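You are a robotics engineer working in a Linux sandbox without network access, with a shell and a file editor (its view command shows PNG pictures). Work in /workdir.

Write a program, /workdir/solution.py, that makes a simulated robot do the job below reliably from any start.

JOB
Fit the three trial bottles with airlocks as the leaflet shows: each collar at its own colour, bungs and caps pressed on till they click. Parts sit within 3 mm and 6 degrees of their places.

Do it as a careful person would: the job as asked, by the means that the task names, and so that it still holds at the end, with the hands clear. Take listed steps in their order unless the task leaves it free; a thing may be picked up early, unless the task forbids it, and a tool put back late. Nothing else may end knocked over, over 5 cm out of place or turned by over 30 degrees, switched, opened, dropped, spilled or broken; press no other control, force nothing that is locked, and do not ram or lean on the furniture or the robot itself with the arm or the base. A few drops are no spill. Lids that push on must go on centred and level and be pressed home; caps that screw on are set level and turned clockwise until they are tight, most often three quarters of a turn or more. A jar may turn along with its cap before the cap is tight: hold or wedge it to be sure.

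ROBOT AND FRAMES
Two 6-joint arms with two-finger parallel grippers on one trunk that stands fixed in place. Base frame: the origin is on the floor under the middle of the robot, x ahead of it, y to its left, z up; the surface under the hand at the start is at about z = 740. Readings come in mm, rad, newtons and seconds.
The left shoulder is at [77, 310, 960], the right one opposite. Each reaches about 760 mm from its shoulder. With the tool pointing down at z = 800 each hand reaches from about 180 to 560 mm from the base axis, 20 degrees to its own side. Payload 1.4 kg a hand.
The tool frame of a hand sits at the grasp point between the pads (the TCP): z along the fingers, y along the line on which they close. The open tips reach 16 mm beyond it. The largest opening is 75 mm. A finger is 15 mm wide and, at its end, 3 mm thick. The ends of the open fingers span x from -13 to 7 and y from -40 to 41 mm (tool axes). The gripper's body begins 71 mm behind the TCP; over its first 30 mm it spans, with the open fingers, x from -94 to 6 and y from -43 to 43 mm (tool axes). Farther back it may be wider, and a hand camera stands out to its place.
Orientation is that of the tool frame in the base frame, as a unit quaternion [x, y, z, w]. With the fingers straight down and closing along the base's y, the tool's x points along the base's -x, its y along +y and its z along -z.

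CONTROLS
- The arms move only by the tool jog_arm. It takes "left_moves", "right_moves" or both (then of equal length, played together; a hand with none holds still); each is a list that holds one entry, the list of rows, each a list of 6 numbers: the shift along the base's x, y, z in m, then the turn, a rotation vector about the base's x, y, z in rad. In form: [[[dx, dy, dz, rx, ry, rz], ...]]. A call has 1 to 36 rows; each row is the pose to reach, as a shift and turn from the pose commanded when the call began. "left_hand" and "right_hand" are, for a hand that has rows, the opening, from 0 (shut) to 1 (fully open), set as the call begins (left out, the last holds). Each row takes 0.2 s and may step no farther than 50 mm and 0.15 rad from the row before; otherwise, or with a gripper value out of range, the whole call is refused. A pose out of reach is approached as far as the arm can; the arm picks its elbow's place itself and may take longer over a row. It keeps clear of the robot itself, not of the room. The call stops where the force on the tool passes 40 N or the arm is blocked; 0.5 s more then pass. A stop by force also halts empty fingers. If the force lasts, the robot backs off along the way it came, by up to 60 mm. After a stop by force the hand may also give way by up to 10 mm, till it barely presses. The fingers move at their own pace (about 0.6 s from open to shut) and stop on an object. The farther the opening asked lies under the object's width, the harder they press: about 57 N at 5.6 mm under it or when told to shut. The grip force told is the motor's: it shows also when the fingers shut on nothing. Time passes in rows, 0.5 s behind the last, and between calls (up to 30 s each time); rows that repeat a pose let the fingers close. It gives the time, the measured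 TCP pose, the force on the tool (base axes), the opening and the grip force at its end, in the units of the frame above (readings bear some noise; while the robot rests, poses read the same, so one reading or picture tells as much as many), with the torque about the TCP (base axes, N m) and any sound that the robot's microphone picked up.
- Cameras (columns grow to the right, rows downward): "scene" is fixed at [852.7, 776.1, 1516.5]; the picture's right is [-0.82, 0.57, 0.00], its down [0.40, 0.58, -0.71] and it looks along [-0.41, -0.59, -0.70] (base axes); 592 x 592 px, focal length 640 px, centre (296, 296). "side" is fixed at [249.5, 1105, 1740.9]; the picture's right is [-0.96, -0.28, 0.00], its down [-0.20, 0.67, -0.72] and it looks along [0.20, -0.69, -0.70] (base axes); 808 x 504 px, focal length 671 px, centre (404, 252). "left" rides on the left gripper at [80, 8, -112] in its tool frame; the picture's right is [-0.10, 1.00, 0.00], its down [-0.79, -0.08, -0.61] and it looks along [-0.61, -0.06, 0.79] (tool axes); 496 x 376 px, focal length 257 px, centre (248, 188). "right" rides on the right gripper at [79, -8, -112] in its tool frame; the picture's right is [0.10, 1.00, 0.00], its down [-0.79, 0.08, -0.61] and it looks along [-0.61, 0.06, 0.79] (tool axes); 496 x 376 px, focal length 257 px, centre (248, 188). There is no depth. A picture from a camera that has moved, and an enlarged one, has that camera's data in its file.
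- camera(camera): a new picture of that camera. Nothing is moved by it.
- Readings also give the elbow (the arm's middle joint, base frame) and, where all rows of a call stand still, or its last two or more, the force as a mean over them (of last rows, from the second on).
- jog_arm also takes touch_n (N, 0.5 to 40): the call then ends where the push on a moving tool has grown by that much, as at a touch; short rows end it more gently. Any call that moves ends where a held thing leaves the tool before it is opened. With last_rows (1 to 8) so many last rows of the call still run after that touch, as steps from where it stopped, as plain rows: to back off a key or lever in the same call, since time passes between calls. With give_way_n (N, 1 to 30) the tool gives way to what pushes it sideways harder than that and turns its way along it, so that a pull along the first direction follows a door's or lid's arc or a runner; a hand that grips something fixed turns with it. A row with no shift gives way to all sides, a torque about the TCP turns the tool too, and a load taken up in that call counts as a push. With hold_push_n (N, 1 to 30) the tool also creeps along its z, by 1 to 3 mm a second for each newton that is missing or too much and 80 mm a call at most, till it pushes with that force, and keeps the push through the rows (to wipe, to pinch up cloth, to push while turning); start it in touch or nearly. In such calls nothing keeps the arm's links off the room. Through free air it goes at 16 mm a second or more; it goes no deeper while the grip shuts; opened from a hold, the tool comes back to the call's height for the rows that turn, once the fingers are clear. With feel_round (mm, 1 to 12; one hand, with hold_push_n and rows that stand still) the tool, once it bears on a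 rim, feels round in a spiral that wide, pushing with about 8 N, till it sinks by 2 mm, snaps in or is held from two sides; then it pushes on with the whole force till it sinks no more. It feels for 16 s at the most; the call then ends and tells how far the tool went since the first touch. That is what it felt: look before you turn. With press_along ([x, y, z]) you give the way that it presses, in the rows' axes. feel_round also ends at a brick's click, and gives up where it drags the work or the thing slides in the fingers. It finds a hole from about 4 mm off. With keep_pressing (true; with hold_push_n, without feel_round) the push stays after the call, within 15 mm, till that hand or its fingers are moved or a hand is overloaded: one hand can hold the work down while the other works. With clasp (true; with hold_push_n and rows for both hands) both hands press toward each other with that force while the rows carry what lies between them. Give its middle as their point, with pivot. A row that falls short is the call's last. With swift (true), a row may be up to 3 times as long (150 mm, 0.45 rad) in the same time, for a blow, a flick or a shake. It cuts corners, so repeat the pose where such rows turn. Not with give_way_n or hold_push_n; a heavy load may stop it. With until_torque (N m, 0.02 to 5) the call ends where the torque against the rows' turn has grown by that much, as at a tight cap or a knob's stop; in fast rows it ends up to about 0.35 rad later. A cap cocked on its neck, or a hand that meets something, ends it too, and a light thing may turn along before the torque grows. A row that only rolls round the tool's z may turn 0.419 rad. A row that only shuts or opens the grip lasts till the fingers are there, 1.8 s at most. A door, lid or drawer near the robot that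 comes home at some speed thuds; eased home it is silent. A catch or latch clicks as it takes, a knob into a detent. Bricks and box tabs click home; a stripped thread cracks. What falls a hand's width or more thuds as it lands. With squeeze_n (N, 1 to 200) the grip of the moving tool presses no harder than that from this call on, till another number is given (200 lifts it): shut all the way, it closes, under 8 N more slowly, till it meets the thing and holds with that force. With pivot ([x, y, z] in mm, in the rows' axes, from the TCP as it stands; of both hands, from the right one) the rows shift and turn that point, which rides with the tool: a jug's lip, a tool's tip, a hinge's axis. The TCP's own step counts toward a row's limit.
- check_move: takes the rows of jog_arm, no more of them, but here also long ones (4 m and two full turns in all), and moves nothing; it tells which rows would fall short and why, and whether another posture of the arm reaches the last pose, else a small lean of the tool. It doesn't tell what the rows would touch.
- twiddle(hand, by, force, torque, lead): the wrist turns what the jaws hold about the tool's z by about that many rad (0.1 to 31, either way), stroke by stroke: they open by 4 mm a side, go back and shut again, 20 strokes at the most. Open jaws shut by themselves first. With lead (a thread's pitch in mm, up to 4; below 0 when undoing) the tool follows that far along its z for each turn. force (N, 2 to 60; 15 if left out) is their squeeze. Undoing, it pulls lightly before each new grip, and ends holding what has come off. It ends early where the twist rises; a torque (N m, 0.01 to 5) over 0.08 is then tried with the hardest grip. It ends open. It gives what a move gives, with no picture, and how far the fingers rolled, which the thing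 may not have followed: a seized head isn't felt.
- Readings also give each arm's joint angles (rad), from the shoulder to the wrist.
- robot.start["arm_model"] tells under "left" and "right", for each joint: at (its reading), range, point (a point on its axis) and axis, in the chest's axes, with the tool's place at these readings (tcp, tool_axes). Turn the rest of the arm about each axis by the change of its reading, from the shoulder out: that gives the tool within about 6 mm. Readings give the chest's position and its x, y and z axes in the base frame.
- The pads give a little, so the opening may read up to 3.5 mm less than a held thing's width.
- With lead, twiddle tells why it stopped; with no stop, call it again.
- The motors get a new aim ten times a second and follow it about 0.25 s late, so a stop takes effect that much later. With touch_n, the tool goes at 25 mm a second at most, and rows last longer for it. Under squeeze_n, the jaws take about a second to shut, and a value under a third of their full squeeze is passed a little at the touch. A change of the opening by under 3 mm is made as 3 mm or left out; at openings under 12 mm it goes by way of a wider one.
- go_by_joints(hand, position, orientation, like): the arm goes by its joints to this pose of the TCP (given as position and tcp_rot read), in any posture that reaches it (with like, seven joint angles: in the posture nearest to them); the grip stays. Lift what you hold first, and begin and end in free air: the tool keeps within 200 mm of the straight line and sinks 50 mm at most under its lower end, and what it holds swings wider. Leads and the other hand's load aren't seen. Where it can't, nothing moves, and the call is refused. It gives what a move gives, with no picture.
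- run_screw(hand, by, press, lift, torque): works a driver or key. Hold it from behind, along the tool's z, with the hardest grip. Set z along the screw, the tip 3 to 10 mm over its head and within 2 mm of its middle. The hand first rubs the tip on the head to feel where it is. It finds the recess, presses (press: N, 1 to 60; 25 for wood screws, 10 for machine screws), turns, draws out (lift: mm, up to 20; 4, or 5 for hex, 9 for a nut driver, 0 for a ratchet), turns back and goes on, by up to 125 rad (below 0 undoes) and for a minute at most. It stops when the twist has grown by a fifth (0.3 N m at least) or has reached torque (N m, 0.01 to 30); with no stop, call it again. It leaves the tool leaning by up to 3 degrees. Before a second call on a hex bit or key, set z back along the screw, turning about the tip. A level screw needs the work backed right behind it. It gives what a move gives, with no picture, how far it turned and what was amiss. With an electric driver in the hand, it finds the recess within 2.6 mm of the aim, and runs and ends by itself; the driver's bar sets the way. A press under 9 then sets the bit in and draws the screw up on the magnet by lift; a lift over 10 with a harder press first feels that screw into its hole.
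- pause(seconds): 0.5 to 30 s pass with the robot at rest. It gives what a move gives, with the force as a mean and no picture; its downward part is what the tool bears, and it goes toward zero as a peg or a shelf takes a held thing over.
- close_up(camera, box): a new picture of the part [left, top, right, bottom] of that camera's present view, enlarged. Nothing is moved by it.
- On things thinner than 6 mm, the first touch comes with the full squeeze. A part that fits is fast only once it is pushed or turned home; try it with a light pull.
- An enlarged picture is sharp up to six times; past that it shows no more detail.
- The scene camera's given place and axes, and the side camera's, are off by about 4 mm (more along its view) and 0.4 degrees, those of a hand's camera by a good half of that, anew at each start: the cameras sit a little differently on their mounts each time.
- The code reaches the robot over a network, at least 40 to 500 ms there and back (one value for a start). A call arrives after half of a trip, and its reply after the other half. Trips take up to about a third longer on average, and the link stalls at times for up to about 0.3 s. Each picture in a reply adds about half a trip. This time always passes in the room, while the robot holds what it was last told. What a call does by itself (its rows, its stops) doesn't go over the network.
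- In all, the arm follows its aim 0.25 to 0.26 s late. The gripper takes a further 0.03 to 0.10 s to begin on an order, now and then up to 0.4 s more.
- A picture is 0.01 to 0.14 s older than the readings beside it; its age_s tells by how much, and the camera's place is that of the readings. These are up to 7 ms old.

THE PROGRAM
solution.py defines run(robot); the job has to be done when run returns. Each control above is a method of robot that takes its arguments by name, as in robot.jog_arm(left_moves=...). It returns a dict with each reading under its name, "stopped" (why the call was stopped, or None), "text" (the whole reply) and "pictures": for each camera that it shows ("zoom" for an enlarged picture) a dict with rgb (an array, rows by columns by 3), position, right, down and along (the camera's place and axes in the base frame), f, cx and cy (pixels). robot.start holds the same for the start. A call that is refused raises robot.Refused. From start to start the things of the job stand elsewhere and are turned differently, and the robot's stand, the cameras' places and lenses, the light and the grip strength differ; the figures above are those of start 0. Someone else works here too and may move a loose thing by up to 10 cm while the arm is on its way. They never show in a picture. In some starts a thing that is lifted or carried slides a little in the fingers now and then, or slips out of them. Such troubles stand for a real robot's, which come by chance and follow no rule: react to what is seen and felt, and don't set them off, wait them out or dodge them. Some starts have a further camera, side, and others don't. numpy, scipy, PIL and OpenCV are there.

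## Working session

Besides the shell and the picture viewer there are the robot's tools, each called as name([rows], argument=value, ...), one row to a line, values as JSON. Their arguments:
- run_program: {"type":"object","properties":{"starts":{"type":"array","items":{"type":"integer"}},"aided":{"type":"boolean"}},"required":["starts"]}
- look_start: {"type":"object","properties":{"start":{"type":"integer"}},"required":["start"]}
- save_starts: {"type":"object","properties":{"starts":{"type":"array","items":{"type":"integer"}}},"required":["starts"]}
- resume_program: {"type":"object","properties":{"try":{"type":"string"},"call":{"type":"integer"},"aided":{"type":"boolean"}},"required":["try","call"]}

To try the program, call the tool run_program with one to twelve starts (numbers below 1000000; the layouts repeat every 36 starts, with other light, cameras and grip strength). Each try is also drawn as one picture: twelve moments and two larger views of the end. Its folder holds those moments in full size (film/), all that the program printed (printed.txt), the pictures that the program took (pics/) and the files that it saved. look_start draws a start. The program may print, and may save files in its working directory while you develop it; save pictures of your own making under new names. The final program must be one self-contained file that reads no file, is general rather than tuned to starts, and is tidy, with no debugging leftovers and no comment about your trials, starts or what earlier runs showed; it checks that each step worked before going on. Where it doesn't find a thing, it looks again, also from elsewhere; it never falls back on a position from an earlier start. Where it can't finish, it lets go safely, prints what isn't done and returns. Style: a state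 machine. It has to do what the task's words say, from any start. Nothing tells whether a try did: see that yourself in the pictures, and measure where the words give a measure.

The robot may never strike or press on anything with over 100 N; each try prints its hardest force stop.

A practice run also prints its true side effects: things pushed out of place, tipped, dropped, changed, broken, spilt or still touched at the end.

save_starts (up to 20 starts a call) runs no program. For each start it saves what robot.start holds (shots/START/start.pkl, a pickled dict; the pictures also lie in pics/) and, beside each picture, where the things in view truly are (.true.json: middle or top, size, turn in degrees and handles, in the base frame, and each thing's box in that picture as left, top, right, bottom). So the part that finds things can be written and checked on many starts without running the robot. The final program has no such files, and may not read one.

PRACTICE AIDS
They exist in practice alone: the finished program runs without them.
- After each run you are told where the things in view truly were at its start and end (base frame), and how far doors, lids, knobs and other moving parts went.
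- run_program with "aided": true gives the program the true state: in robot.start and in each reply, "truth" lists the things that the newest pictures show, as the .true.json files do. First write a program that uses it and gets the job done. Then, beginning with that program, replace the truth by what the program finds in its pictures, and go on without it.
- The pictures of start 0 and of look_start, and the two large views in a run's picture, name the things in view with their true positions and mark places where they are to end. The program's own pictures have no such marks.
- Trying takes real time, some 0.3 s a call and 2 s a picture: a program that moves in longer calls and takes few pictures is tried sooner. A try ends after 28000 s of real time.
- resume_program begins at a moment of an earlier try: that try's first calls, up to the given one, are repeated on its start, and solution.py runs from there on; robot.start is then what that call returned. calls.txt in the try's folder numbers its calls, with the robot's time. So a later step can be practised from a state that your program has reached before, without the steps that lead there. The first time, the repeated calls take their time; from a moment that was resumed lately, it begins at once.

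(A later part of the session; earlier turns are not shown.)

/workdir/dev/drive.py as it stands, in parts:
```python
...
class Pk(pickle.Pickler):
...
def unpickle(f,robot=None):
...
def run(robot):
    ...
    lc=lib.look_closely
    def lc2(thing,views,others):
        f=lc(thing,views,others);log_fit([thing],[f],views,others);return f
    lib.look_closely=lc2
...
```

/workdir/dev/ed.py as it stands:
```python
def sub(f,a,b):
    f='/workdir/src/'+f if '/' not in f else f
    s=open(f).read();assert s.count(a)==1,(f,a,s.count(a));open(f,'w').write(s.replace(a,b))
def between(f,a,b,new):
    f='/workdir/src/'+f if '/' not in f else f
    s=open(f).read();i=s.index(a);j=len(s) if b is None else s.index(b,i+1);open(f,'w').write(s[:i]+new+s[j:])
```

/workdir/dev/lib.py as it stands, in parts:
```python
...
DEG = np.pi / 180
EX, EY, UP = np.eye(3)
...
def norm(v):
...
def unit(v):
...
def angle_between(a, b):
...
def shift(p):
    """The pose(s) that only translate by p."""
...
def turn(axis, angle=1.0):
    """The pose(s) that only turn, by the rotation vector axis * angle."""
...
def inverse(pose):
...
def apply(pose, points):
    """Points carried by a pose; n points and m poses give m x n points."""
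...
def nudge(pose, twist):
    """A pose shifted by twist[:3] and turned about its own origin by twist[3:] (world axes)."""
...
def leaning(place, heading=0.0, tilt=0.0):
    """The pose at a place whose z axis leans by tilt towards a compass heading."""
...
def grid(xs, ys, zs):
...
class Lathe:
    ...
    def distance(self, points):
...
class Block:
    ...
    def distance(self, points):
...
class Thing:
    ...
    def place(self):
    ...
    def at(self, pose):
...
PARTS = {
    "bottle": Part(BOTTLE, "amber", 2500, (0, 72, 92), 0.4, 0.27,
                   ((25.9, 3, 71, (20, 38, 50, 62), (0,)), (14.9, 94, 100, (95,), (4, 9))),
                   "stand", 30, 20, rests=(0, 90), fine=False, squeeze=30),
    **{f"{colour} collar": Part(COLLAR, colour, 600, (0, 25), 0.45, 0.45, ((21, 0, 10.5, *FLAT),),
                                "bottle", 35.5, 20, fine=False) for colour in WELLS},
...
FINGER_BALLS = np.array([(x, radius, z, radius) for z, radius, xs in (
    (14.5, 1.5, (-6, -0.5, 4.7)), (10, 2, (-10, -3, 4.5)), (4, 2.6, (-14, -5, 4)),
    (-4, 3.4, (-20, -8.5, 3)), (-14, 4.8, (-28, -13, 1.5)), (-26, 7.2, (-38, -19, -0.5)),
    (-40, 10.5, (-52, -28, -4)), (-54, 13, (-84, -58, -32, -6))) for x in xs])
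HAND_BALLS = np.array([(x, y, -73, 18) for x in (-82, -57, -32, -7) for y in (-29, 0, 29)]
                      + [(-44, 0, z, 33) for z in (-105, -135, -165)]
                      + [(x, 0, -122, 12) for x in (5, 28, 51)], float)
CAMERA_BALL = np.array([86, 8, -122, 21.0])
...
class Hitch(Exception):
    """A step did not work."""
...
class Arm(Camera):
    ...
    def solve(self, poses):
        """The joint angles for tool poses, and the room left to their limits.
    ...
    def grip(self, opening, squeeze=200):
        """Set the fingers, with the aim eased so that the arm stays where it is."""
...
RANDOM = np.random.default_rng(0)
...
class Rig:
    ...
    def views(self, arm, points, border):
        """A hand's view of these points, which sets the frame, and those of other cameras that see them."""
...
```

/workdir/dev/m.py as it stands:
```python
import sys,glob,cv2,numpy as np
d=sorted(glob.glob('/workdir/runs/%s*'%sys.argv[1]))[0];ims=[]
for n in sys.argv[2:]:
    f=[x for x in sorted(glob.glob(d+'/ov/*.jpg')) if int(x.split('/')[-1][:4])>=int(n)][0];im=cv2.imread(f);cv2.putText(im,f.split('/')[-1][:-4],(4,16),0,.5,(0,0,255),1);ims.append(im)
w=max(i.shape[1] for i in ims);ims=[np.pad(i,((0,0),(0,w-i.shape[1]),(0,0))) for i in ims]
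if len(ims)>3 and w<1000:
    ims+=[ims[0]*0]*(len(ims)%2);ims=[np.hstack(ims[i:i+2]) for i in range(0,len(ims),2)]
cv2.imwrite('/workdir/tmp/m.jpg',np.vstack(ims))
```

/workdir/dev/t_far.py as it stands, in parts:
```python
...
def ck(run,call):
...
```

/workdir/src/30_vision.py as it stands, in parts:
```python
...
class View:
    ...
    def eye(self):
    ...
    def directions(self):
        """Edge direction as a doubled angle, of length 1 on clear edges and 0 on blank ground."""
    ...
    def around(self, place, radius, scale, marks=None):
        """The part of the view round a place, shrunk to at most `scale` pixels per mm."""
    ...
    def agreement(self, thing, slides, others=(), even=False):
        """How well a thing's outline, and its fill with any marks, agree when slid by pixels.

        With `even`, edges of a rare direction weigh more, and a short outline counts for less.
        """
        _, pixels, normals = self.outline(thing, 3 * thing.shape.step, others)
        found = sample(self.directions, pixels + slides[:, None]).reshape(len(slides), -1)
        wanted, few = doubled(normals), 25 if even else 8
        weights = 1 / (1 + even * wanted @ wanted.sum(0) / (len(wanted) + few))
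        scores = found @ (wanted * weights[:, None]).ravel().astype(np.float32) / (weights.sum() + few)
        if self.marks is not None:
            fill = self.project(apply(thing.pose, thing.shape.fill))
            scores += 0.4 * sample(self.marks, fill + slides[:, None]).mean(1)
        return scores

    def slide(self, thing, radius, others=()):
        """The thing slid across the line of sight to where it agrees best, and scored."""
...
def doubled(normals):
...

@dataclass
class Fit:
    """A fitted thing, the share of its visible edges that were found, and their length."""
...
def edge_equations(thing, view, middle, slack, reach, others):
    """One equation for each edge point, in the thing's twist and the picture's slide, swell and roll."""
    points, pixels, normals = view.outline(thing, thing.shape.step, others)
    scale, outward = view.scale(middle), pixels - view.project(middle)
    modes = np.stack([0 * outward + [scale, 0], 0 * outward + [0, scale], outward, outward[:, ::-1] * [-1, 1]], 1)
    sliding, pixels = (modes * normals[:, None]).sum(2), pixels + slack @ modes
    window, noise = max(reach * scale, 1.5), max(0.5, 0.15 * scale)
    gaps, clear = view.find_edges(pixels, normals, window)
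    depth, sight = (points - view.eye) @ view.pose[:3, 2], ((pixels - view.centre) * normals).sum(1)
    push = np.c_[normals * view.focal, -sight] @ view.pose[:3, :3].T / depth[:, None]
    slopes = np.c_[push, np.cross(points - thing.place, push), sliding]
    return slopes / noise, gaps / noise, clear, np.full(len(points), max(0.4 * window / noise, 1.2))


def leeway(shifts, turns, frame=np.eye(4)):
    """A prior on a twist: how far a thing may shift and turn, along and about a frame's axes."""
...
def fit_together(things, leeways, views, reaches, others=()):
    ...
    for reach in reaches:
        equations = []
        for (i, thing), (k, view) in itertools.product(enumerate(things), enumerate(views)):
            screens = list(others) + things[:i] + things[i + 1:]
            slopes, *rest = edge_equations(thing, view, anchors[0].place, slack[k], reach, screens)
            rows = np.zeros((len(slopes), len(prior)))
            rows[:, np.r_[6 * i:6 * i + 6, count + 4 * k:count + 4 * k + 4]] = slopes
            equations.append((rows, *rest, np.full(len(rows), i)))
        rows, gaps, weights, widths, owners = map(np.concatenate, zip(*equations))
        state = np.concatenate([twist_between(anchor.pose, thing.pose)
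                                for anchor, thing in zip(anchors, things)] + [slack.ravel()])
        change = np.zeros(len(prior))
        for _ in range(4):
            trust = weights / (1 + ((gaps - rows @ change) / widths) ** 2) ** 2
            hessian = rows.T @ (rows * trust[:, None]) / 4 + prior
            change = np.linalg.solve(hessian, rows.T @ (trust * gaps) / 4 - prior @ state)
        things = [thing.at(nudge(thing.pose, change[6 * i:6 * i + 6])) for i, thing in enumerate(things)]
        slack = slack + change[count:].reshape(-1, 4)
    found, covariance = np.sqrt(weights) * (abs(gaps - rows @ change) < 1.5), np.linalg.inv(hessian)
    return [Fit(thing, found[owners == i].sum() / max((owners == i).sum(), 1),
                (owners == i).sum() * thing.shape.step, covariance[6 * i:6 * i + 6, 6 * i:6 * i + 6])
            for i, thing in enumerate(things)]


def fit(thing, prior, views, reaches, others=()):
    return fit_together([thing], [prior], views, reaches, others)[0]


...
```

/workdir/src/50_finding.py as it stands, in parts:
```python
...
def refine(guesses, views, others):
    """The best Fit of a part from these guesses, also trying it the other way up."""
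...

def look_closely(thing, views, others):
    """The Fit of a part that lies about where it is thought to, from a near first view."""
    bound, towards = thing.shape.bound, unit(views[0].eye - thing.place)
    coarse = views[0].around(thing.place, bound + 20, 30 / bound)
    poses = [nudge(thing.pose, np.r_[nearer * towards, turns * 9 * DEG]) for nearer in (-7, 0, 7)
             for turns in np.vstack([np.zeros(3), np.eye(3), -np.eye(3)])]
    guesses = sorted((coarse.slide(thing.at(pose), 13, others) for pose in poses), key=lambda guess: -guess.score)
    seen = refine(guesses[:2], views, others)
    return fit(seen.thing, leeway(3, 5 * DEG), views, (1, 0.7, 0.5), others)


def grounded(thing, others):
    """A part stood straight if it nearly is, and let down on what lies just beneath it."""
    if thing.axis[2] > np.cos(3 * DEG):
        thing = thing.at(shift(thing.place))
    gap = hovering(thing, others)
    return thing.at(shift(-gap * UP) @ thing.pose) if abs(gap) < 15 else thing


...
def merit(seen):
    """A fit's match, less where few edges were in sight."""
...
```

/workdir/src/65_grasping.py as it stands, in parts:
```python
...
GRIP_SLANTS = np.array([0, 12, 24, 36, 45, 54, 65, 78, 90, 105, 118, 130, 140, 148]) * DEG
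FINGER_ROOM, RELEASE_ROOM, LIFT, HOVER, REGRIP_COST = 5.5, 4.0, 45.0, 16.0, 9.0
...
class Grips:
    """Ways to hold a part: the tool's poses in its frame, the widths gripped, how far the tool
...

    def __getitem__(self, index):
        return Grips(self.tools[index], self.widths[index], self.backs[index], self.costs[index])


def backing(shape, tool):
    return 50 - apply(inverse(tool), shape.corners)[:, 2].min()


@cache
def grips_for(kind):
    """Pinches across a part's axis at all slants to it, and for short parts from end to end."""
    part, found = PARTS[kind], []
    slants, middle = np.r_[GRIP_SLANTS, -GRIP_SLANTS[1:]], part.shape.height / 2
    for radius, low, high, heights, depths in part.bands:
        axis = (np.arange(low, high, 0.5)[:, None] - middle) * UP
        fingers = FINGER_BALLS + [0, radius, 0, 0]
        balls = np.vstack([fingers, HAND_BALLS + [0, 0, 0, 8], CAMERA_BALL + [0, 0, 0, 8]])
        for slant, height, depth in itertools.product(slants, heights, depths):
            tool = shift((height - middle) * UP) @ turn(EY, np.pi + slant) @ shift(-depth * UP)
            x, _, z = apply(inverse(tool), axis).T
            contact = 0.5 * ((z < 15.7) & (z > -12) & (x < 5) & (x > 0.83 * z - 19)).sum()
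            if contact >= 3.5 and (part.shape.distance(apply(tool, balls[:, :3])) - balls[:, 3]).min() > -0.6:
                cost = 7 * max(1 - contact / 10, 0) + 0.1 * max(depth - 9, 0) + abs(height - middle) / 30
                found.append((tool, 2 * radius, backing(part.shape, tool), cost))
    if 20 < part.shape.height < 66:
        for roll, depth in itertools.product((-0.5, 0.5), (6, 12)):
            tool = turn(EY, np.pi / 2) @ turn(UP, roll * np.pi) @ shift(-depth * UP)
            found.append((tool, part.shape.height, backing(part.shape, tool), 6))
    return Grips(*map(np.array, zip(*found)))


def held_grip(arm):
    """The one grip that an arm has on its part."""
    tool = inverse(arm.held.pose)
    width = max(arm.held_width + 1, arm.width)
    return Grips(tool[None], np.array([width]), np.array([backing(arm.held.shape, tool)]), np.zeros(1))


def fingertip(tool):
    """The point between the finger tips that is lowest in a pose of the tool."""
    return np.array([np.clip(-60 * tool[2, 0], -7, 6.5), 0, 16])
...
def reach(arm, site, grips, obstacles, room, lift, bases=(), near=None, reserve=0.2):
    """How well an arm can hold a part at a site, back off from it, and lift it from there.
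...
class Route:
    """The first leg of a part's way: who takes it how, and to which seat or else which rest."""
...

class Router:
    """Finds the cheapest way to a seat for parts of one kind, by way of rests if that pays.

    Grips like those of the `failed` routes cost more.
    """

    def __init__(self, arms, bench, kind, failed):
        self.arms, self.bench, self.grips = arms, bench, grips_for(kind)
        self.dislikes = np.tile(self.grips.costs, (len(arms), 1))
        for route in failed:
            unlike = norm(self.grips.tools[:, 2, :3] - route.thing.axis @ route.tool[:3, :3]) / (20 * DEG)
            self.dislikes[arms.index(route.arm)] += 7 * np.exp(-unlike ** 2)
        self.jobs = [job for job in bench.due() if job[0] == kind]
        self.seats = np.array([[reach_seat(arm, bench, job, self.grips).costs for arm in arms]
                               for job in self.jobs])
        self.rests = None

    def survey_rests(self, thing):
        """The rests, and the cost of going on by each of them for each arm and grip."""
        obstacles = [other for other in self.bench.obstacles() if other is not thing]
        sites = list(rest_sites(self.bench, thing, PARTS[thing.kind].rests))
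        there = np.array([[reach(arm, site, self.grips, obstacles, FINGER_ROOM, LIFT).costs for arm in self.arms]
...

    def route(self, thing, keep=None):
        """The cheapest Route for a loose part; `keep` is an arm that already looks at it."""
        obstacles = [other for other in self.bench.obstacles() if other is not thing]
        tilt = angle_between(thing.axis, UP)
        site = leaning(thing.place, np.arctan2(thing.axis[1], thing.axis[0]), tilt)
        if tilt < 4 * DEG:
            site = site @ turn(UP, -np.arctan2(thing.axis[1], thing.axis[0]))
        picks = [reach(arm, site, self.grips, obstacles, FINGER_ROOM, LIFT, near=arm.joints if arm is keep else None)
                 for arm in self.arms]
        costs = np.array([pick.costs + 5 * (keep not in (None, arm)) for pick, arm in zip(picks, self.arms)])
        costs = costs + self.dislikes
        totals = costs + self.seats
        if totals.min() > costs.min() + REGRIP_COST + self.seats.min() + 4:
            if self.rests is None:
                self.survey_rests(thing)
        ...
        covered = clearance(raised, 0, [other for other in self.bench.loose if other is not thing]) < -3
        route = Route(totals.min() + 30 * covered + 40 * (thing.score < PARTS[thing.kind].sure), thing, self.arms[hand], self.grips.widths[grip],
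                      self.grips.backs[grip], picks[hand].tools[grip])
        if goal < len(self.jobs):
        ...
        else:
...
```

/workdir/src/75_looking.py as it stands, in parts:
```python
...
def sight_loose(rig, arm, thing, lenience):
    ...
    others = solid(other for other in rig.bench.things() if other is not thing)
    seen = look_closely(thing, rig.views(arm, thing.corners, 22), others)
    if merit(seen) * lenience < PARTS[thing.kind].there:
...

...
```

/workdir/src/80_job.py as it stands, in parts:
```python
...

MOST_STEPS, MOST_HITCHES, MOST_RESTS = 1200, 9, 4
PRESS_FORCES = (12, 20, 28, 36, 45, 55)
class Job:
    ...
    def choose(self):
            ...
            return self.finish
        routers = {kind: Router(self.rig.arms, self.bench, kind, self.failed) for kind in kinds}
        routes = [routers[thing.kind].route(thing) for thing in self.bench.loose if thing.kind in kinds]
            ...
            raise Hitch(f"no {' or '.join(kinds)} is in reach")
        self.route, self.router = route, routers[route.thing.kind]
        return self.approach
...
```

```bash
cd /workdir/dev; cat > e.py <<'X'
from ed import *
f='65_grasping.py'
between(f,'''    def __getitem__(self, index):''','def held_grip(','''    def __getitem__(self, index):
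        return Grips(*(column[index] for column in vars(self).values()))

    @staticmethod
    def joined(sets):
        return Grips(*map(np.concatenate, zip(*(vars(grips).values() for grips in sets))))


def backing(shape, tools):
    return 50 - apply(inverse(tools), shape.corners)[..., 2].min(-1)


def pinches(shape, band, slants, heights, depths, spins):
    """Those of these pinches across a part's axis that hold it by a band and keep the hand off it."""
    radius, low, high = band[:3]
    heights = heights - shape.height / 2
    tools = (turn(UP, spins) @ shift(np.outer(heights, UP)) @ turn(EY, np.pi + slants)
             @ shift(-np.outer(depths, UP)))
    axis = np.outer(np.arange(low, high, 0.5) - shape.height / 2, UP)
    x, _, z = np.moveaxis(apply(inverse(tools), axis), -1, 0)
    contact = 0.5 * ((z < 15.7) & (z > -12) & (x < 5) & (x > 0.83 * z - 19)).sum(1)
    balls = np.vstack([FINGER_BALLS + [0, radius, 0, 0], HAND_BALLS + [0, 0, 0, 8], CAMERA_BALL + [0, 0, 0, 8]])
    clear = (shape.distance(apply(tools, balls[:, :3])) - balls[:, 3]).min(1) > -0.6
    costs = 7 * np.maximum(1 - contact / 10, 0) + 0.1 * np.maximum(depths - 9, 0) + abs(heights) / 30
    return Grips(tools, np.full(len(tools), 2 * radius), backing(shape, tools), costs)[clear & (contact >= 3.5)]


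@cache
def grips_for(kind):
    """Pinches across a part's axis at all slants to it, and for short parts from end to end."""
    shape, slants = PARTS[kind].shape, np.r_[GRIP_SLANTS, -GRIP_SLANTS[1:]]
    sets = [pinches(shape, band, *grid(slants, *band[3:]).T, 0.0) for band in PARTS[kind].bands]
    if 20 < shape.height < 66:
        tools = np.array([turn(EY, np.pi / 2) @ turn(UP, roll * np.pi) @ shift(-depth * UP)
                          for roll, depth in itertools.product((-0.5, 0.5), (6, 12))])
        sets.append(Grips(tools, np.full(4, shape.height), backing(shape, tools), np.full(4, 6.0)))
    return Grips.joined(sets)


def odd_grips(kind, count=3000):
    """Pinches drawn at random, for a part that few of the usual ones get at."""
    sets = []
    for band in PARTS[kind].bands:
        lows = -GRIP_SLANTS[-1], band[1], band[4][0], 0
        highs = GRIP_SLANTS[-1], band[2], max(band[4][-1], 14), np.pi / 12
        sets.append(pinches(PARTS[kind].shape, band, *RANDOM.uniform(lows, highs, (count, 4)).T))
    return Grips.joined(sets)


''')
between(f,'class Router:','        self.dislikes =','''class Router:
    """Finds the cheapest way to a seat for parts of one kind, by way of rests if that pays.

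    Grips like those of the `failed` routes cost more. A `thorough` one tries odd grips too.
    """

    def __init__(self, arms, bench, kind, failed, thorough):
        self.arms, self.bench, sets = arms, bench, [grips_for(kind)]
        for arm, thing in itertools.product(arms * thorough, bench.loose):
            if thing.kind == kind:
                grips = odd_grips(kind)
                sets.append(grips[np.argsort(self.picks(arm, thing, grips).costs + grips.costs)[:20]])
        self.grips = Grips.joined(sets)
''')
between(f,'    def route(self','        costs = np.array([pick','''    def picks(self, arm, thing, grips, near=None):
        """How well an arm can take a loose part with each grip."""
        heading, tilt = np.arctan2(thing.axis[1], thing.axis[0]), angle_between(thing.axis, UP)
        site = leaning(thing.place, heading, tilt) @ turn(UP, -heading * (tilt < 4 * DEG))
        obstacles = [other for other in self.bench.obstacles() if other is not thing]
        return reach(arm, site, grips, obstacles, FINGER_ROOM, LIFT, near=near)

    def route(self, thing, keep=None):
        """The cheapest Route for a loose part; `keep` is an arm that already looks at it."""
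        picks = [self.picks(arm, thing, self.grips, arm.joints if arm is keep else None) for arm in self.arms]
''')
sub(f,'''        route = Route(totals.min() + 30 * covered + 40 * (thing.score < PARTS[thing.kind].sure), thing, self.arms[hand], self.grips.widths[grip],
                      self.grips.backs[grip], picks[hand].tools[grip])''','''        cost = totals.min() + 30 * covered + 40 * (thing.score < PARTS[thing.kind].sure)
        route = Route(cost, thing, self.arms[hand], self.grips.widths[grip], self.grips.backs[grip],
                      picks[hand].tools[grip])''')
between('80_job.py','        routers = {kind','        self.route, self.router =','''        things = [thing for thing in self.bench.loose if thing.kind in kinds]
        if not things:
            raise Hitch(f"no {' or '.join(kinds)} was found")
        for thorough in (False, True):
            routers = {kind: Router(self.rig.arms, self.bench, kind, self.failed, thorough) for kind in kinds}
            route = min((routers[thing.kind].route(thing) for thing in things), key=lambda route: route.cost)
            if route.cost < FAIR_COST:
                break
        if not np.isfinite(route.cost):
            raise Hitch(f"no {' or '.join(kinds)} is in reach")
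''')
sub('80_job.py','MOST_STEPS, MOST_HITCHES, MOST_RESTS = 1200, 9, 4','MOST_STEPS, MOST_HITCHES, MOST_RESTS, FAIR_COST = 1200, 9, 4, 25')
X
python3 e.py; python3 build.py; cat > t_far3.py <<'X'
from t_far import *
for run,call,kind in (('030_start12',420,'body'),('030_start21',590,'body'),('030_start9',731,'bell')):
    job=ck(run,call);B=job.bench
    for it in range(3):
        t0=time.process_time();ro=Router(job.rig.arms,B,kind,[],True)
        for t in B.loose:
            if t.kind!=kind: continue
            r=ro.route(t);print(run,len(ro.grips.costs),'%.1f'%r.cost,r.arm.name,r.width,'slant %d tilt %d'%(angle_between(-r.tool[:3,2],r.thing.axis)/DEG,angle_between(-r.tool[:3,2],UP)/DEG),r.arm.solve(r.tool)[0].round(2).tolist(),r.job or r.rest[:3,2:].T.ravel(),'%.0fs'%(time.process_time()-t0))
X
timeout 500 python3 t_far3.py
```

```text
030_start12 232 33.2 right 9.0 slant 137 tilt 49 [0.46, 1.42, 0.58, 0.31, 0.21, 0.51] [  0.    1.    0.  424.8 311.2 755.6] 8s
030_start12 232 32.0 left 9.0 slant 136 tilt 49 [-0.49, 1.38, 0.64, 0.23, -0.18, -0.49] [  0.7   0.7   0.  424.8 311.2 755.6] 9s
030_start12 232 32.4 right 9.0 slant 137 tilt 48 [0.46, 1.42, 0.57, 0.33, 0.21, 0.51] [  0.    1.    0.  424.8 311.2 755.6] 10s
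030_start21 232 inf left 31.8 slant 0 tilt 89 [-0.83, 1.92, 0.24, -0.54, -0.73, 3.13] ('body', 'green') 2s
030_start21 232 29.5 right 31.8 slant 54 tilt 36 [0.04, 1.33, 0.63, 0.53, -0.03, 0.17] [ -0.7  -0.7   0.  378.7 170.5 755.6] 18s
030_start21 232 31.6 right 31.8 slant 52 tilt 37 [0.04, 1.28, 0.74, 0.44, -0.01, 0.17] [ -0.7  -0.7   0.  378.7 170.5 755.6] 16s
030_start9 368 inf left 20.8 slant 0 tilt 92 [-0.71, 1.93, 0.23, 2.65, -1.37, -0.2] ('bell', 'red') 5s
030_start9 368 inf left 20.8 slant 0 tilt 92 [-0.71, 1.93, 0.23, 2.65, -1.37, -0.2] ('bell', 'red') 5s
030_start9 368 inf left 20.8 slant 0 tilt 92 [-0.71, 1.93, 0.23, 2.65, -1.37, -0.2] ('bell', 'red') 5s
```

```bash
cd /workdir/runs; sed -n '/^approach call 15[0-9]/,/^carry call 22[0-9]/p' 030_start9/out.txt | cut -c1-230 | head -70
```

```text
approach call 151 t=306 real=347 cpu=110
    fit 155 v2 bottle m0.47/1264 d [-3.2 -0.8  3.6 -2.7 -1.1 -0.5]
    fit 159 v2 bottle m0.43/1264 d [ 0.1  2.1  2.2 -8.  -0.3 -0. ]
    route bottle [707.8 531.6 766.5] t89 left cost 29.0 slant 130 tilt 43 back 82 trim [ 3.2 -1.3 -5.3] -> [  0.7  -0.7   0.  452.6 379.9 775.9]
pick call 159 t=318 real=355 cpu=112
    jog 163 l [679.5 534.1 815.1] lag [-0.3 -0.9 -0.9] F [-11.2  -5.3   0.2] w 0.0 0.0 stopped in row 8 (left hand): the held thing left the tool; the commanded pose is now the measured one
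## Trying again: the bottle slipped out of the grip.
recover call 163 t=328 real=360 cpu=112
search call 164 t=331 real=361 cpu=112
    found 6 bottle [690 550 767] t88 0.50
choose call 172 t=338 real=372 cpu=117
    route bottle [690.1 549.7 767.2] t88 left cost 28.1 slant 130 tilt 43 back 82 trim [0. 0. 0.] -> [  0.7  -0.7   0.  452.6 379.9 775.9]
approach call 172 t=338 real=376 cpu=121
    fit 176 v2 bottle m0.53/1166 d [-5.1  7.3  3.  -6.9  0.1 -0.1]
    route bottle [690.1 549.7 766.3] t89 left cost 28.5 slant 130 tilt 42 back 82 trim [ 5.1 -7.3 -4. ] -> [  0.7  -0.7   0.  452.6 379.9 775.9]
pick call 176 t=352 real=382 cpu=122
carry call 182 t=363 real=388 cpu=122
    regard 183 bottle d [ 0.8 -0.5 -1.7  0.6 -0.6  0.8]
put_down call 185 t=369 real=392 cpu=122
choose call 189 t=377 real=398 cpu=122
    route bottle [452.6 379.9 775.9] t90 left cost 11.8 slant 65 tilt 38 back 71 trim [0. 0. 0.] -> ('bottle', 'yellow')
approach call 189 t=377 real=398 cpu=122
    fit 193 v2 bottle m0.45/752 d [ 0.6  2.2  1.   6.6 -2.9  1.9]
    fit 197 v2 bottle m0.35/767 d [-0.   0.4  1.1 10.   0.6  3. ]
    fit 201 v2 bottle m0.31/1213 d [ 0.4  0.8 -2.4 -7.5  1.3 -3.4]
    fit 205 v2 bottle m0.34/783 d [ 1.8  0.8 -2.5 -1.9  5.9  4.6]
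    fit 209 v2 bottle m0.38/1206 d [-0.7 -2.3  2.6 -8.3 -0.5 -3.7]
## Trying again: the bottle would not stay in place.
recover call 209 t=398 real=417 cpu=129
search call 209 t=398 real=417 cpu=129
    found 5 bottle [459 383 776] t89 0.56
choose call 216 t=406 real=423 cpu=130
    route bottle [459.2 383.3 775.7] t89 left cost 10.5 slant 65 tilt 28 back 89 trim [0. 0. 0.] -> ('bottle', 'yellow')
approach call 216 t=406 real=423 cpu=130
    fit 220 v2 bottle m0.41/1213 d [-4.8 -0.5 -1.3  6.  -3.   1.1]
    fit 224 v2 bottle m0.36/1184 d [ 0.1 -1.1  0.4  5.  -4.3 -0.2]
    route bottle [459.2 383.3 776.2] t91 left cost 11.3 slant 65 tilt 30 back 89 trim [4.7 1.6 1.5] -> ('bottle', 'yellow')
pick call 224 t=415 real=429 cpu=131
carry call 229 t=425 real=435 cpu=131
```

```bash
cd /workdir/dev; python3 m.py 030_start9 159 193 197 201; cat > t_far3.py <<'X'
from t_far import *
for run,call,kind in (('030_start21',590,'body'),('030_start9',731,'bell')):
    job=ck(run,call);B=job.bench
    ro=Router(job.rig.arms,B,kind,[],False)
    for it in range(3):
        for t in B.loose:
            if t.kind!=kind: continue
            for a in job.rig.arms:
                g=odd_grips(kind);r=ro.picks(a,t,g);print(run,a.name,len(g.costs),np.isfinite(r.costs).sum(),r.costs.min())
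X
python3 t_far3.py
```

```text
030_start21 left 3837 0 inf
030_start21 right 3904 4 5.301112687468497
030_start21 left 3860 0 inf
030_start21 right 3883 4 6.456597822419178
030_start21 left 3868 0 inf
030_start21 right 3874 4 7.658961835754434
030_start9 left 2993 0 inf
030_start9 right 2994 0 inf
030_start9 left 2991 0 inf
030_start9 right 2993 0 inf
030_start9 left 2991 0 inf
030_start9 right 2994 0 inf
```

View /workdir/tmp/m.jpg

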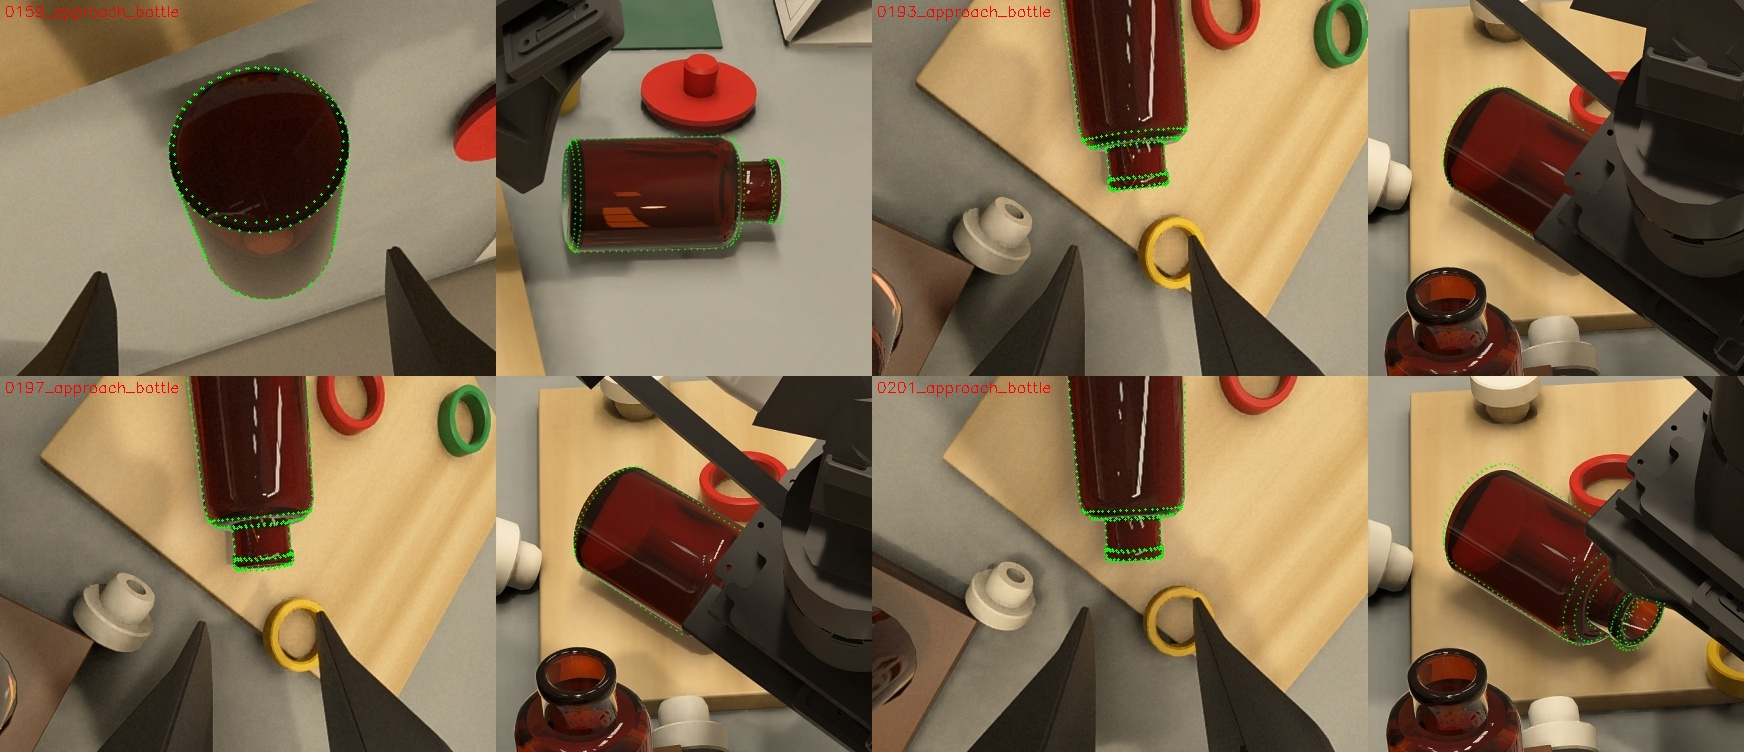

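```bash
cd /workdir/runs; sed -n '/^choose call 31[0-9]/,/^carry call 42[0-9]/p' 030_start21/out.txt | cut -c1-230 | head -60; cd ../dev; python3 m.py 030_start21 323 346 368 421
```

```text
choose call 317 t=536 real=510 cpu=127
    route bung [367.9 534.7 754.1] t61 left cost 6.4 slant 65 tilt 3 back 57 trim [0. 0. 0.] -> ('bung', 'green')
approach call 317 t=536 real=510 cpu=127
    fit 320 v1 bung m0.53/299 d [-2.8 -7.6 13.9  0.3  0.1 -0. ]
    fit 323 v1 bung m0.56/304 d [ 0.4 -2.5  1.8 -0.5 -0.1  0. ]
    route bung [367.9 534.7 754. ] t61 left cost 6.5 slant 65 tilt 3 back 57 trim [  2.4  10.  -15.7] -> ('bung', 'green')
pick call 323 t=544 real=515 cpu=127
## Trying again: the bung is not in the grip.
recover call 327 t=551 real=519 cpu=127
search call 328 t=554 real=520 cpu=127
    found 6 bung [367 538 754] t60 0.52
choose call 336 t=559 real=525 cpu=128
    route bung [367.4 538.3 754.1] t60 left cost 13.6 slant 78 tilt 17 back 60 trim [0. 0. 0.] -> ('bung', 'green')
approach call 336 t=559 real=525 cpu=128
    fit 340 v2 bung m0.41/664 d [-4.3 -1.6 -0.5  6.8  0.4 -0.7]
    fit 343 v1 bung m0.53/393 d [-3.8 -8.6 14.1 -7.2  0.2  0.3]
    fit 346 v1 bung m0.54/302 d [ 0.1 -2.7  1.3 -0.1 -0.1  0.2]
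    route bung [367.4 538.3 754.1] t61 left cost 13.8 slant 65 tilt 13 back 54 trim [  8.   12.9 -14.8] -> ('bung', 'green')
pick call 346 t=569 real=532 cpu=130
## Trying again: the bung slipped out of the grip.
recover call 351 t=578 real=535 cpu=130
search call 351 t=578 real=535 cpu=130
    found 5 bung [361 535 754] t61 0.48
choose call 358 t=583 real=544 cpu=135
    route bung [361.2 534.5 754.2] t61 left cost 13.6 slant 77 tilt 16 back 60 trim [0. 0. 0.] -> ('bung', 'green')
approach call 358 t=583 real=544 cpu=135
    fit 362 v2 bung m0.44/691 d [ 1.8  1.2 -0.2  6.4 -0.3  0. ]
    fit 365 v1 bung m0.54/390 d [-8.4 -6.9 13.5 -5.7  0.8 -0.2]
    fit 368 v1 bung m0.46/394 d [ 0.4  0.2 -1.  -0.1  0.2 -0.4]
    route bung [352.8 527.7 754.1] t60 left cost 11.4 slant 54 tilt 26 back 53 trim [ -2.2  -1.4 -12.4] -> ('bung', 'green')
pick call 368 t=598 real=553 cpu=136
## Trying again: the bung slipped out of the grip.
recover call 372 t=606 real=557 cpu=136
search call 372 t=606 real=557 cpu=136
    found 6 bung [360 531 754] t61 0.53
survey call 380 t=611 real=564 cpu=139
    found 30 bell [ 530 -193  763] t0 0.66; bell [ 422 -201  763] t0 0.70; bell [ 651 -204  753] t0 0.66; body [ 721 -274  756] t89 0.34; body [ 620 -105  780] t0 0.42; body [ 526 -243  781] t0 0.38; cap [368 -84 754] t30 0.69; ca
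choose call 418 t=649 real=594 cpu=147
    route bung [361.3 529.8 753.8] t62 left cost 13.1 slant 54 tilt 26 back 53 trim [0. 0. 0.] -> ('bung', 'green')
approach call 418 t=649 real=594 cpu=147
    fit 421 v1 bung m0.55/394 d [ 3.2  3.1  1.2  0.5  0.2 -0.2]
    route bung [361.3 529.8 753.9] t61 left cost 12.3 slant 53 tilt 26 back 53 trim [-3.2 -3.1 -1.1] -> ('bung', 'green')
pick call 421 t=660 real=599 cpu=147
carry call 425 t=667 real=603 cpu=147
```

View /workdir/tmp/m.jpg

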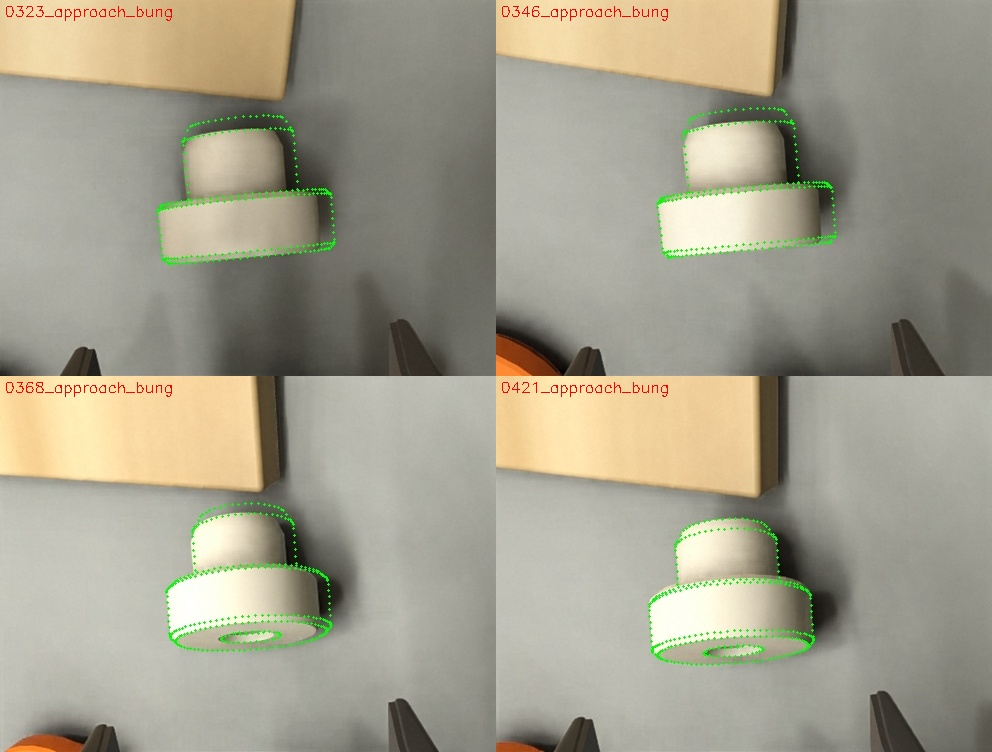

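```bash
cd /workdir/dev; cat > e.py <<'X'
from ed import *
f='30_vision.py'
sub(f,'''        weights = 1 / (1 + even * wanted @ wanted.sum(0) / (len(wanted) + few))
''','''        weights = rarity(wanted, few) if even else np.ones(len(wanted))
''')
sub(f,'''@dataclass
class Fit:''','''def rarity(directions, few):
    """Weights that even out edges of common and of rare directions (doubled angles)."""
    return 1 / (1 + directions @ directions.sum(0) / (len(directions) + few))


@dataclass
class Fit:''')
sub(f,'''    return slopes / noise, gaps / noise, clear, np.full(len(points), max(0.4 * window / noise, 1.2))''',
'''    widths = np.full(len(points), max(0.4 * window / noise, 1.2))
    return slopes / noise, gaps / noise, clear, widths, rarity(doubled(normals), 25)''')
sub(f,'rows, gaps, weights, widths, owners =','rows, gaps, weights, widths, shares, owners =')
between(f,'    return [Fit(thing, found','def fit(','''    fits = []
    for i, thing in enumerate(things):
        own, block = owners == i, slice(6 * i, 6 * i + 6)
        match = found[own] @ shares[own] / max(shares[own].sum(), 1)
        fits.append(Fit(thing, match, own.sum() * thing.shape.step, covariance[block, block]))
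    return fits


''')
f='50_finding.py'
between(f,'def look_closely(','def grounded(','''def look_closely(thing, views, others, level):
    """The Fit of a part that lies about where it is thought to, from a near first view.

    Fits are the less likely, the farther from this level their middle is.
    """
    bound, towards, fits = thing.shape.bound, unit(views[0].eye - thing.place), []
    coarse = views[0].around(thing.place, bound + 20, 30 / bound)
    for nearer in (-7, 0, 7):
        poses = [nudge(thing.pose, np.r_[nearer * towards, turns * 9 * DEG])
                 for turns in np.vstack([np.zeros(3), np.eye(3), -np.eye(3)])]
        guess = max((coarse.slide(thing.at(pose), 13, others) for pose in poses), key=lambda guess: guess.score)
        fits.append(fit(refine([guess], views, others).thing, leeway(3, 5 * DEG), views, (1, 0.7, 0.5), others))
    return max(fits, key=lambda seen: merit(seen) - 0.0004 * min((seen.thing.place[2] - level) ** 2, 300))


''')
sub('75_looking.py','rig.views(arm, thing.corners, 22), others)','rig.views(arm, thing.corners, 22), others, thing.place[2] + arm.trim[2])')
sub('/workdir/dev/drive.py','''    def lc2(thing,views,others):
        f=lc(thing,views,others)''','''    def lc2(thing,views,others,level):
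        f=lc(thing,views,others,level)''')
X
python3 e.py; python3 build.py; cat > t_close.py <<'X'
from drive import *
import glob,collections
S=collections.defaultdict(list);t0=time.process_time()
for f in sorted(sum((glob.glob('/workdir/runs/%s*/ov/*_approach_*.pkl'%r) for r in sys.argv[1:]),[])):
    th,F,V,O=unpickle(f);t=th[0];old=F[0];n=look_closely(t,V,O,t.place[2])
    d=n.thing.place-old.thing.place;k=t.kind.split()[-1];S[k].append((merit(old),merit(n)))
    if norm(d)>3 or angle_between(n.thing.axis,old.thing.axis)>7*DEG or merit(n)<PARTS[t.kind].there+.03:
        print(f.split('/')[3][:12],f.split('/')[-1][:4],k,'v%d'%len(V),'old %.2f'%merit(old),old.thing.place-t.place,'new %.2f'%merit(n),n.thing.place-t.place,'%.0fdeg'%(angle_between(n.thing.axis,old.thing.axis)/DEG))
for k,v in S.items(): v=np.array(v);print(k,len(v),np.percentile(v[:,0],[0,10,50,90]).round(2).tolist(),np.percentile(v[:,1],[0,10,50,90]).round(2).tolist())
print(time.process_time()-t0)
X
timeout 570 python3 t_close.py 029 030
```

```text
029_start1 0591 body v2 old 0.42 [ 1.  -0.1 -0.8] new 0.42 [-2.1  0.4  1.9] 1deg
029_start10 0381 body v2 old 0.13 [-0.2  0.2  0.3] new 0.14 [ 2.5 -1.9  4.6] 9deg
029_start10 0393 body v2 old 0.37 [-0.8 -0.2  0.4] new 0.37 [ 2.   0.4 -0.8] 1deg
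029_start4 0471 body v1 old 0.31 [ 0.   0.3 -0.4] new 0.38 [0.  1.2 1.5] 7deg
029_start4 0495 body v1 old 0.34 [-0.  -0.1  0.4] new 0.33 [ 0.1 -2.1  4.8] 13deg
029_start9 0477 bung v2 old 0.27 [-0.3  0.3 -0.1] new 0.40 [  2.7 -11.9   0.3] 173deg
029_start9 0489 bung v2 old 0.41 [ 0.3  0.6 -1. ] new 0.38 [-4.2 -0.9  0.9] 1deg
029_start9 0533 bung v2 old 0.49 [-0.  -0.9  1.8] new 0.38 [ 0.4 -1.   3. ] 180deg
029_start9 0537 bung v2 old 0.40 [ 0.1  0.1 -0.3] new 0.33 [-2.9 -1.   1.5] 180deg
030_start21 0320 bung v1 old 0.53 [-2.8 -7.6 13.9] new 0.67 [-2.2 -0.2  0.9] 0deg
030_start21 0340 bung v2 old 0.41 [-4.3 -1.6 -0.5] new 0.43 [-4.3 -1.4 -0.6] 0deg
030_start21 0343 bung v1 old 0.53 [-3.8 -8.6 14.1] new 0.52 [ 0.9 -2.9  1. ] 4deg
030_start21 0365 bung v1 old 0.54 [-8.4 -6.9 13.5] new 0.44 [-0.5 -1.5  2.3] 3deg
030_start21 0368 bung v1 old 0.46 [ 0.4  0.2 -1. ] new 0.61 [  8.1   4.9 -11.7] 1deg
030_start21 0528 body v2 old 0.22 [-1.5  0.7 -1. ] new 0.25 [-1.3  0.6 -1.1] 1deg
030_start3 0515 bell v1 old 0.50 [ 1.9  4.3 -9.5] new 0.80 [-1.9  0.3  1.3] 5deg
030_start9 0197 bottle v2 old 0.35 [-0.   0.4  1.1] new 0.50 [0.2 0.4 0.6] 9deg
030_start9 0205 bottle v2 old 0.34 [ 1.8  0.8 -2.5] new 0.42 [ 1.7  0.  -1.6] 8deg
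030_start9 0415 bung v1 old 0.40 [3.1 1.1 4.3] new 0.44 [3.1 1.1 4.3] 0deg
030_start9 0426 bung v1 old 0.39 [-4.5  3.   0.1] new 0.41 [-4.5  3.   0.1] 0deg
030_start9 0429 bung v1 old 0.25 [ -0.3 -10.5  -7.2] new 0.50 [ 0.8 -0.6  4.8] 5deg
030_start9 0541 body v2 old 0.32 [ 4.8 -2.8 -3.2] new 0.34 [-0.7 -1.   0.6] 3deg
030_start9 0669 bell v2 old 0.59 [-0.6  1.8 -3.6] new 0.62 [-0.5  1.7 -2.4] 180deg
030_start9 0691 bell v2 old 0.57 [ 1.6  0.  -0.2] new 0.58 [ 1.5  0.9 -0.7] 178deg
030_start9 0694 bell v1 old 0.64 [ 0.6 -1.3  8.4] new 0.83 [-1.4 -1.1  1.9] 0deg
bottle 55 [0.31, 0.36, 0.43, 0.52] [0.35, 0.41, 0.47, 0.54]
collar 27 [0.65, 0.66, 0.73, 0.84] [0.66, 0.67, 0.73, 0.83]
bung 44 [0.25, 0.4, 0.64, 0.71] [0.33, 0.41, 0.66, 0.71]
body 37 [0.13, 0.32, 0.37, 0.43] [0.14, 0.33, 0.38, 0.43]
bell 36 [0.5, 0.58, 0.73, 0.81] [0.54, 0.61, 0.75, 0.82]
cap 20 [0.66, 0.72, 0.77, 0.82] [0.66, 0.71, 0.77, 0.81]
144.829670749
```

```bash
cd /workdir/runs; sed -n '/^choose call 63[0-9]/,/^carry call 70[0-9]/p' 030_start9/out.txt | cut -c1-200 | grep -v "^    jog" | head -50; cd ../dev; RAW=1 H=24 UP=0 python3 z.py 030_start9 642 657 661 665 669 691 694
```

```text
Traceback (most recent call last):
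  File "/workdir/dev/z.py", line 6, in <module>
    f=sorted(glob.glob(d+'/ov/%04d_*.pkl'%int(n)))[-1];th,F,V,O=unpickle(f);T=[x.thing for x in F]
      ~~~~~~~~~~~~~~~~~~~~~~~~~~~~~~~~~~~~~~~~~~~~^^^^
IndexError: list index out of range
```

View /workdir/tmp/m.jpg

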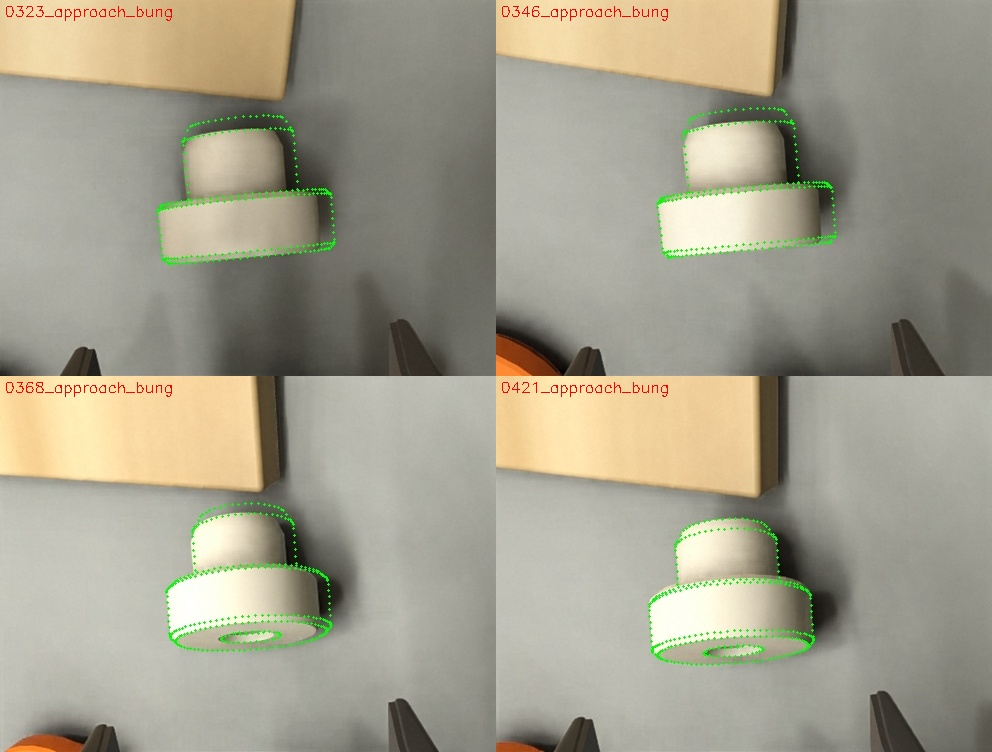

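```bash
cd /workdir/runs; awk '/^[a-z_]+ call/{c=$3} c>=625&&c<=700' 030_start9/out.txt | cut -c1-170 | grep -v "^    jog" | head -50; cd ../dev; RAW=1 H=24 UP=0 python3 z.py 030_start9 $(ls ../runs/030_start9/ov/06[4-9]*approach*.pkl | xargs -n1 basename | cut -c1-4)
```

```text
check call 626 t=1101 real=1095 cpu=273
    fit 629 v3 bell m0.78/551 body m0.48/2538 rel [ 0.7 -0.8 -0.2] 0.4deg base [-0.3  0.4  1.4] ERR [-0.3  0.1 -0.1] tilt 0
choose call 629 t=1101 real=1100 cpu=275
    route bell [ 659.1 -105.3  751.1] t94 right cost 24.8 slant 53 tilt 40 back 57 trim [0. 0. 0.] -> [  -0.    -1.     0.   452.6 -115.1  760.4]
approach call 629 t=1101 real=1118 cpu=293
    fit 634 v2 bell m0.66/292 d [  2.8   1.9   0.6 -20.2  12.8 176.3]
    fit 638 v2 bell m0.61/185 d [  -2.5   -0.9    0.9   17.7  -25.7 -174.1]
    fit 642 v2 bell m0.72/273 d [   0.5   -1.     0.9    9.2  -39.8 -175. ]
    route bell [ 659.1 -105.3  750.8] t87 right cost 27.4 slant 130 tilt 42 back 57 trim [-0.8  0.  -2.8] -> [   0.     1.     0.   452.6 -115.1  760.4]
pick call 642 t=1137 real=1141 cpu=295
carry call 647 t=1146 real=1146 cpu=295
    regard 648 bell d [-1.5  0.3  0.5 -0.4  0.8 -0.4]
put_down call 650 t=1154 real=1152 cpu=295
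choose call 654 t=1161 real=1158 cpu=295
    route bell [ 452.6 -115.1  760.4] t90 right cost 11.2 slant 78 tilt 11 back 49 trim [0. 0. 0.] -> ('bell', 'yellow')
approach call 654 t=1161 real=1159 cpu=296
    fit 658 v2 bell m0.65/428 d [-2.1 -2.6  0.4  4.6 -8.8 -1.1]
    fit 662 v2 bell m0.57/359 d [   0.9    1.8   -0.2   59.3    9.4 -169. ]
    fit 665 v1 bell m0.77/222 d [  -0.8   -1.8    2.1   59.1    3.8 -169.3]
    fit 669 v2 bell m0.59/321 d [ -0.6   1.8  -3.6 -84.4  -6.3 156.7]
    fit 672 v1 bell m0.76/175 d [   0.2   -1.3    3.1  108.2    6.  -141.4]
## Trying again: the bell would not stay in place.
recover call 672 t=1210 real=1202 cpu=316
search call 672 t=1210 real=1202 cpu=316
    found 6 bell [ 452 -115  760] t90 0.62
choose call 680 t=1220 real=1208 cpu=317
    route bell [ 452.4 -115.2  760.2] t90 right cost 9.7 slant 65 tilt 25 back 47 trim [0. 0. 0.] -> ('bell', 'red')
approach call 680 t=1220 real=1209 cpu=318
    fit 683 v1 bell m0.73/141 d [  -1.6   -1.5    0.2 -125.     0.5  128.7]
    fit 687 v2 bell m0.61/423 d [-0.5  0.  -0.1  3.8  0.2  0.3]
    fit 691 v2 bell m0.57/358 d [   1.6    0.    -0.2  123.9    6.7 -127.9]
    fit 694 v1 bell m0.64/222 d [   0.6   -1.3    8.4  114.8    2.4 -138.3]
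    fit 698 v2 bell m0.63/343 d [-2.5  1.1 -8.   1.7  0.4  0.6]
    route bell [ 452.4 -115.2  760.9] t86 right cost 11.7 slant 78 tilt 8 back 49 trim [2.5 1.6 0.4] -> ('bell', 'yellow')
pick call 698 t=1268 real=1251 cpu=337
```

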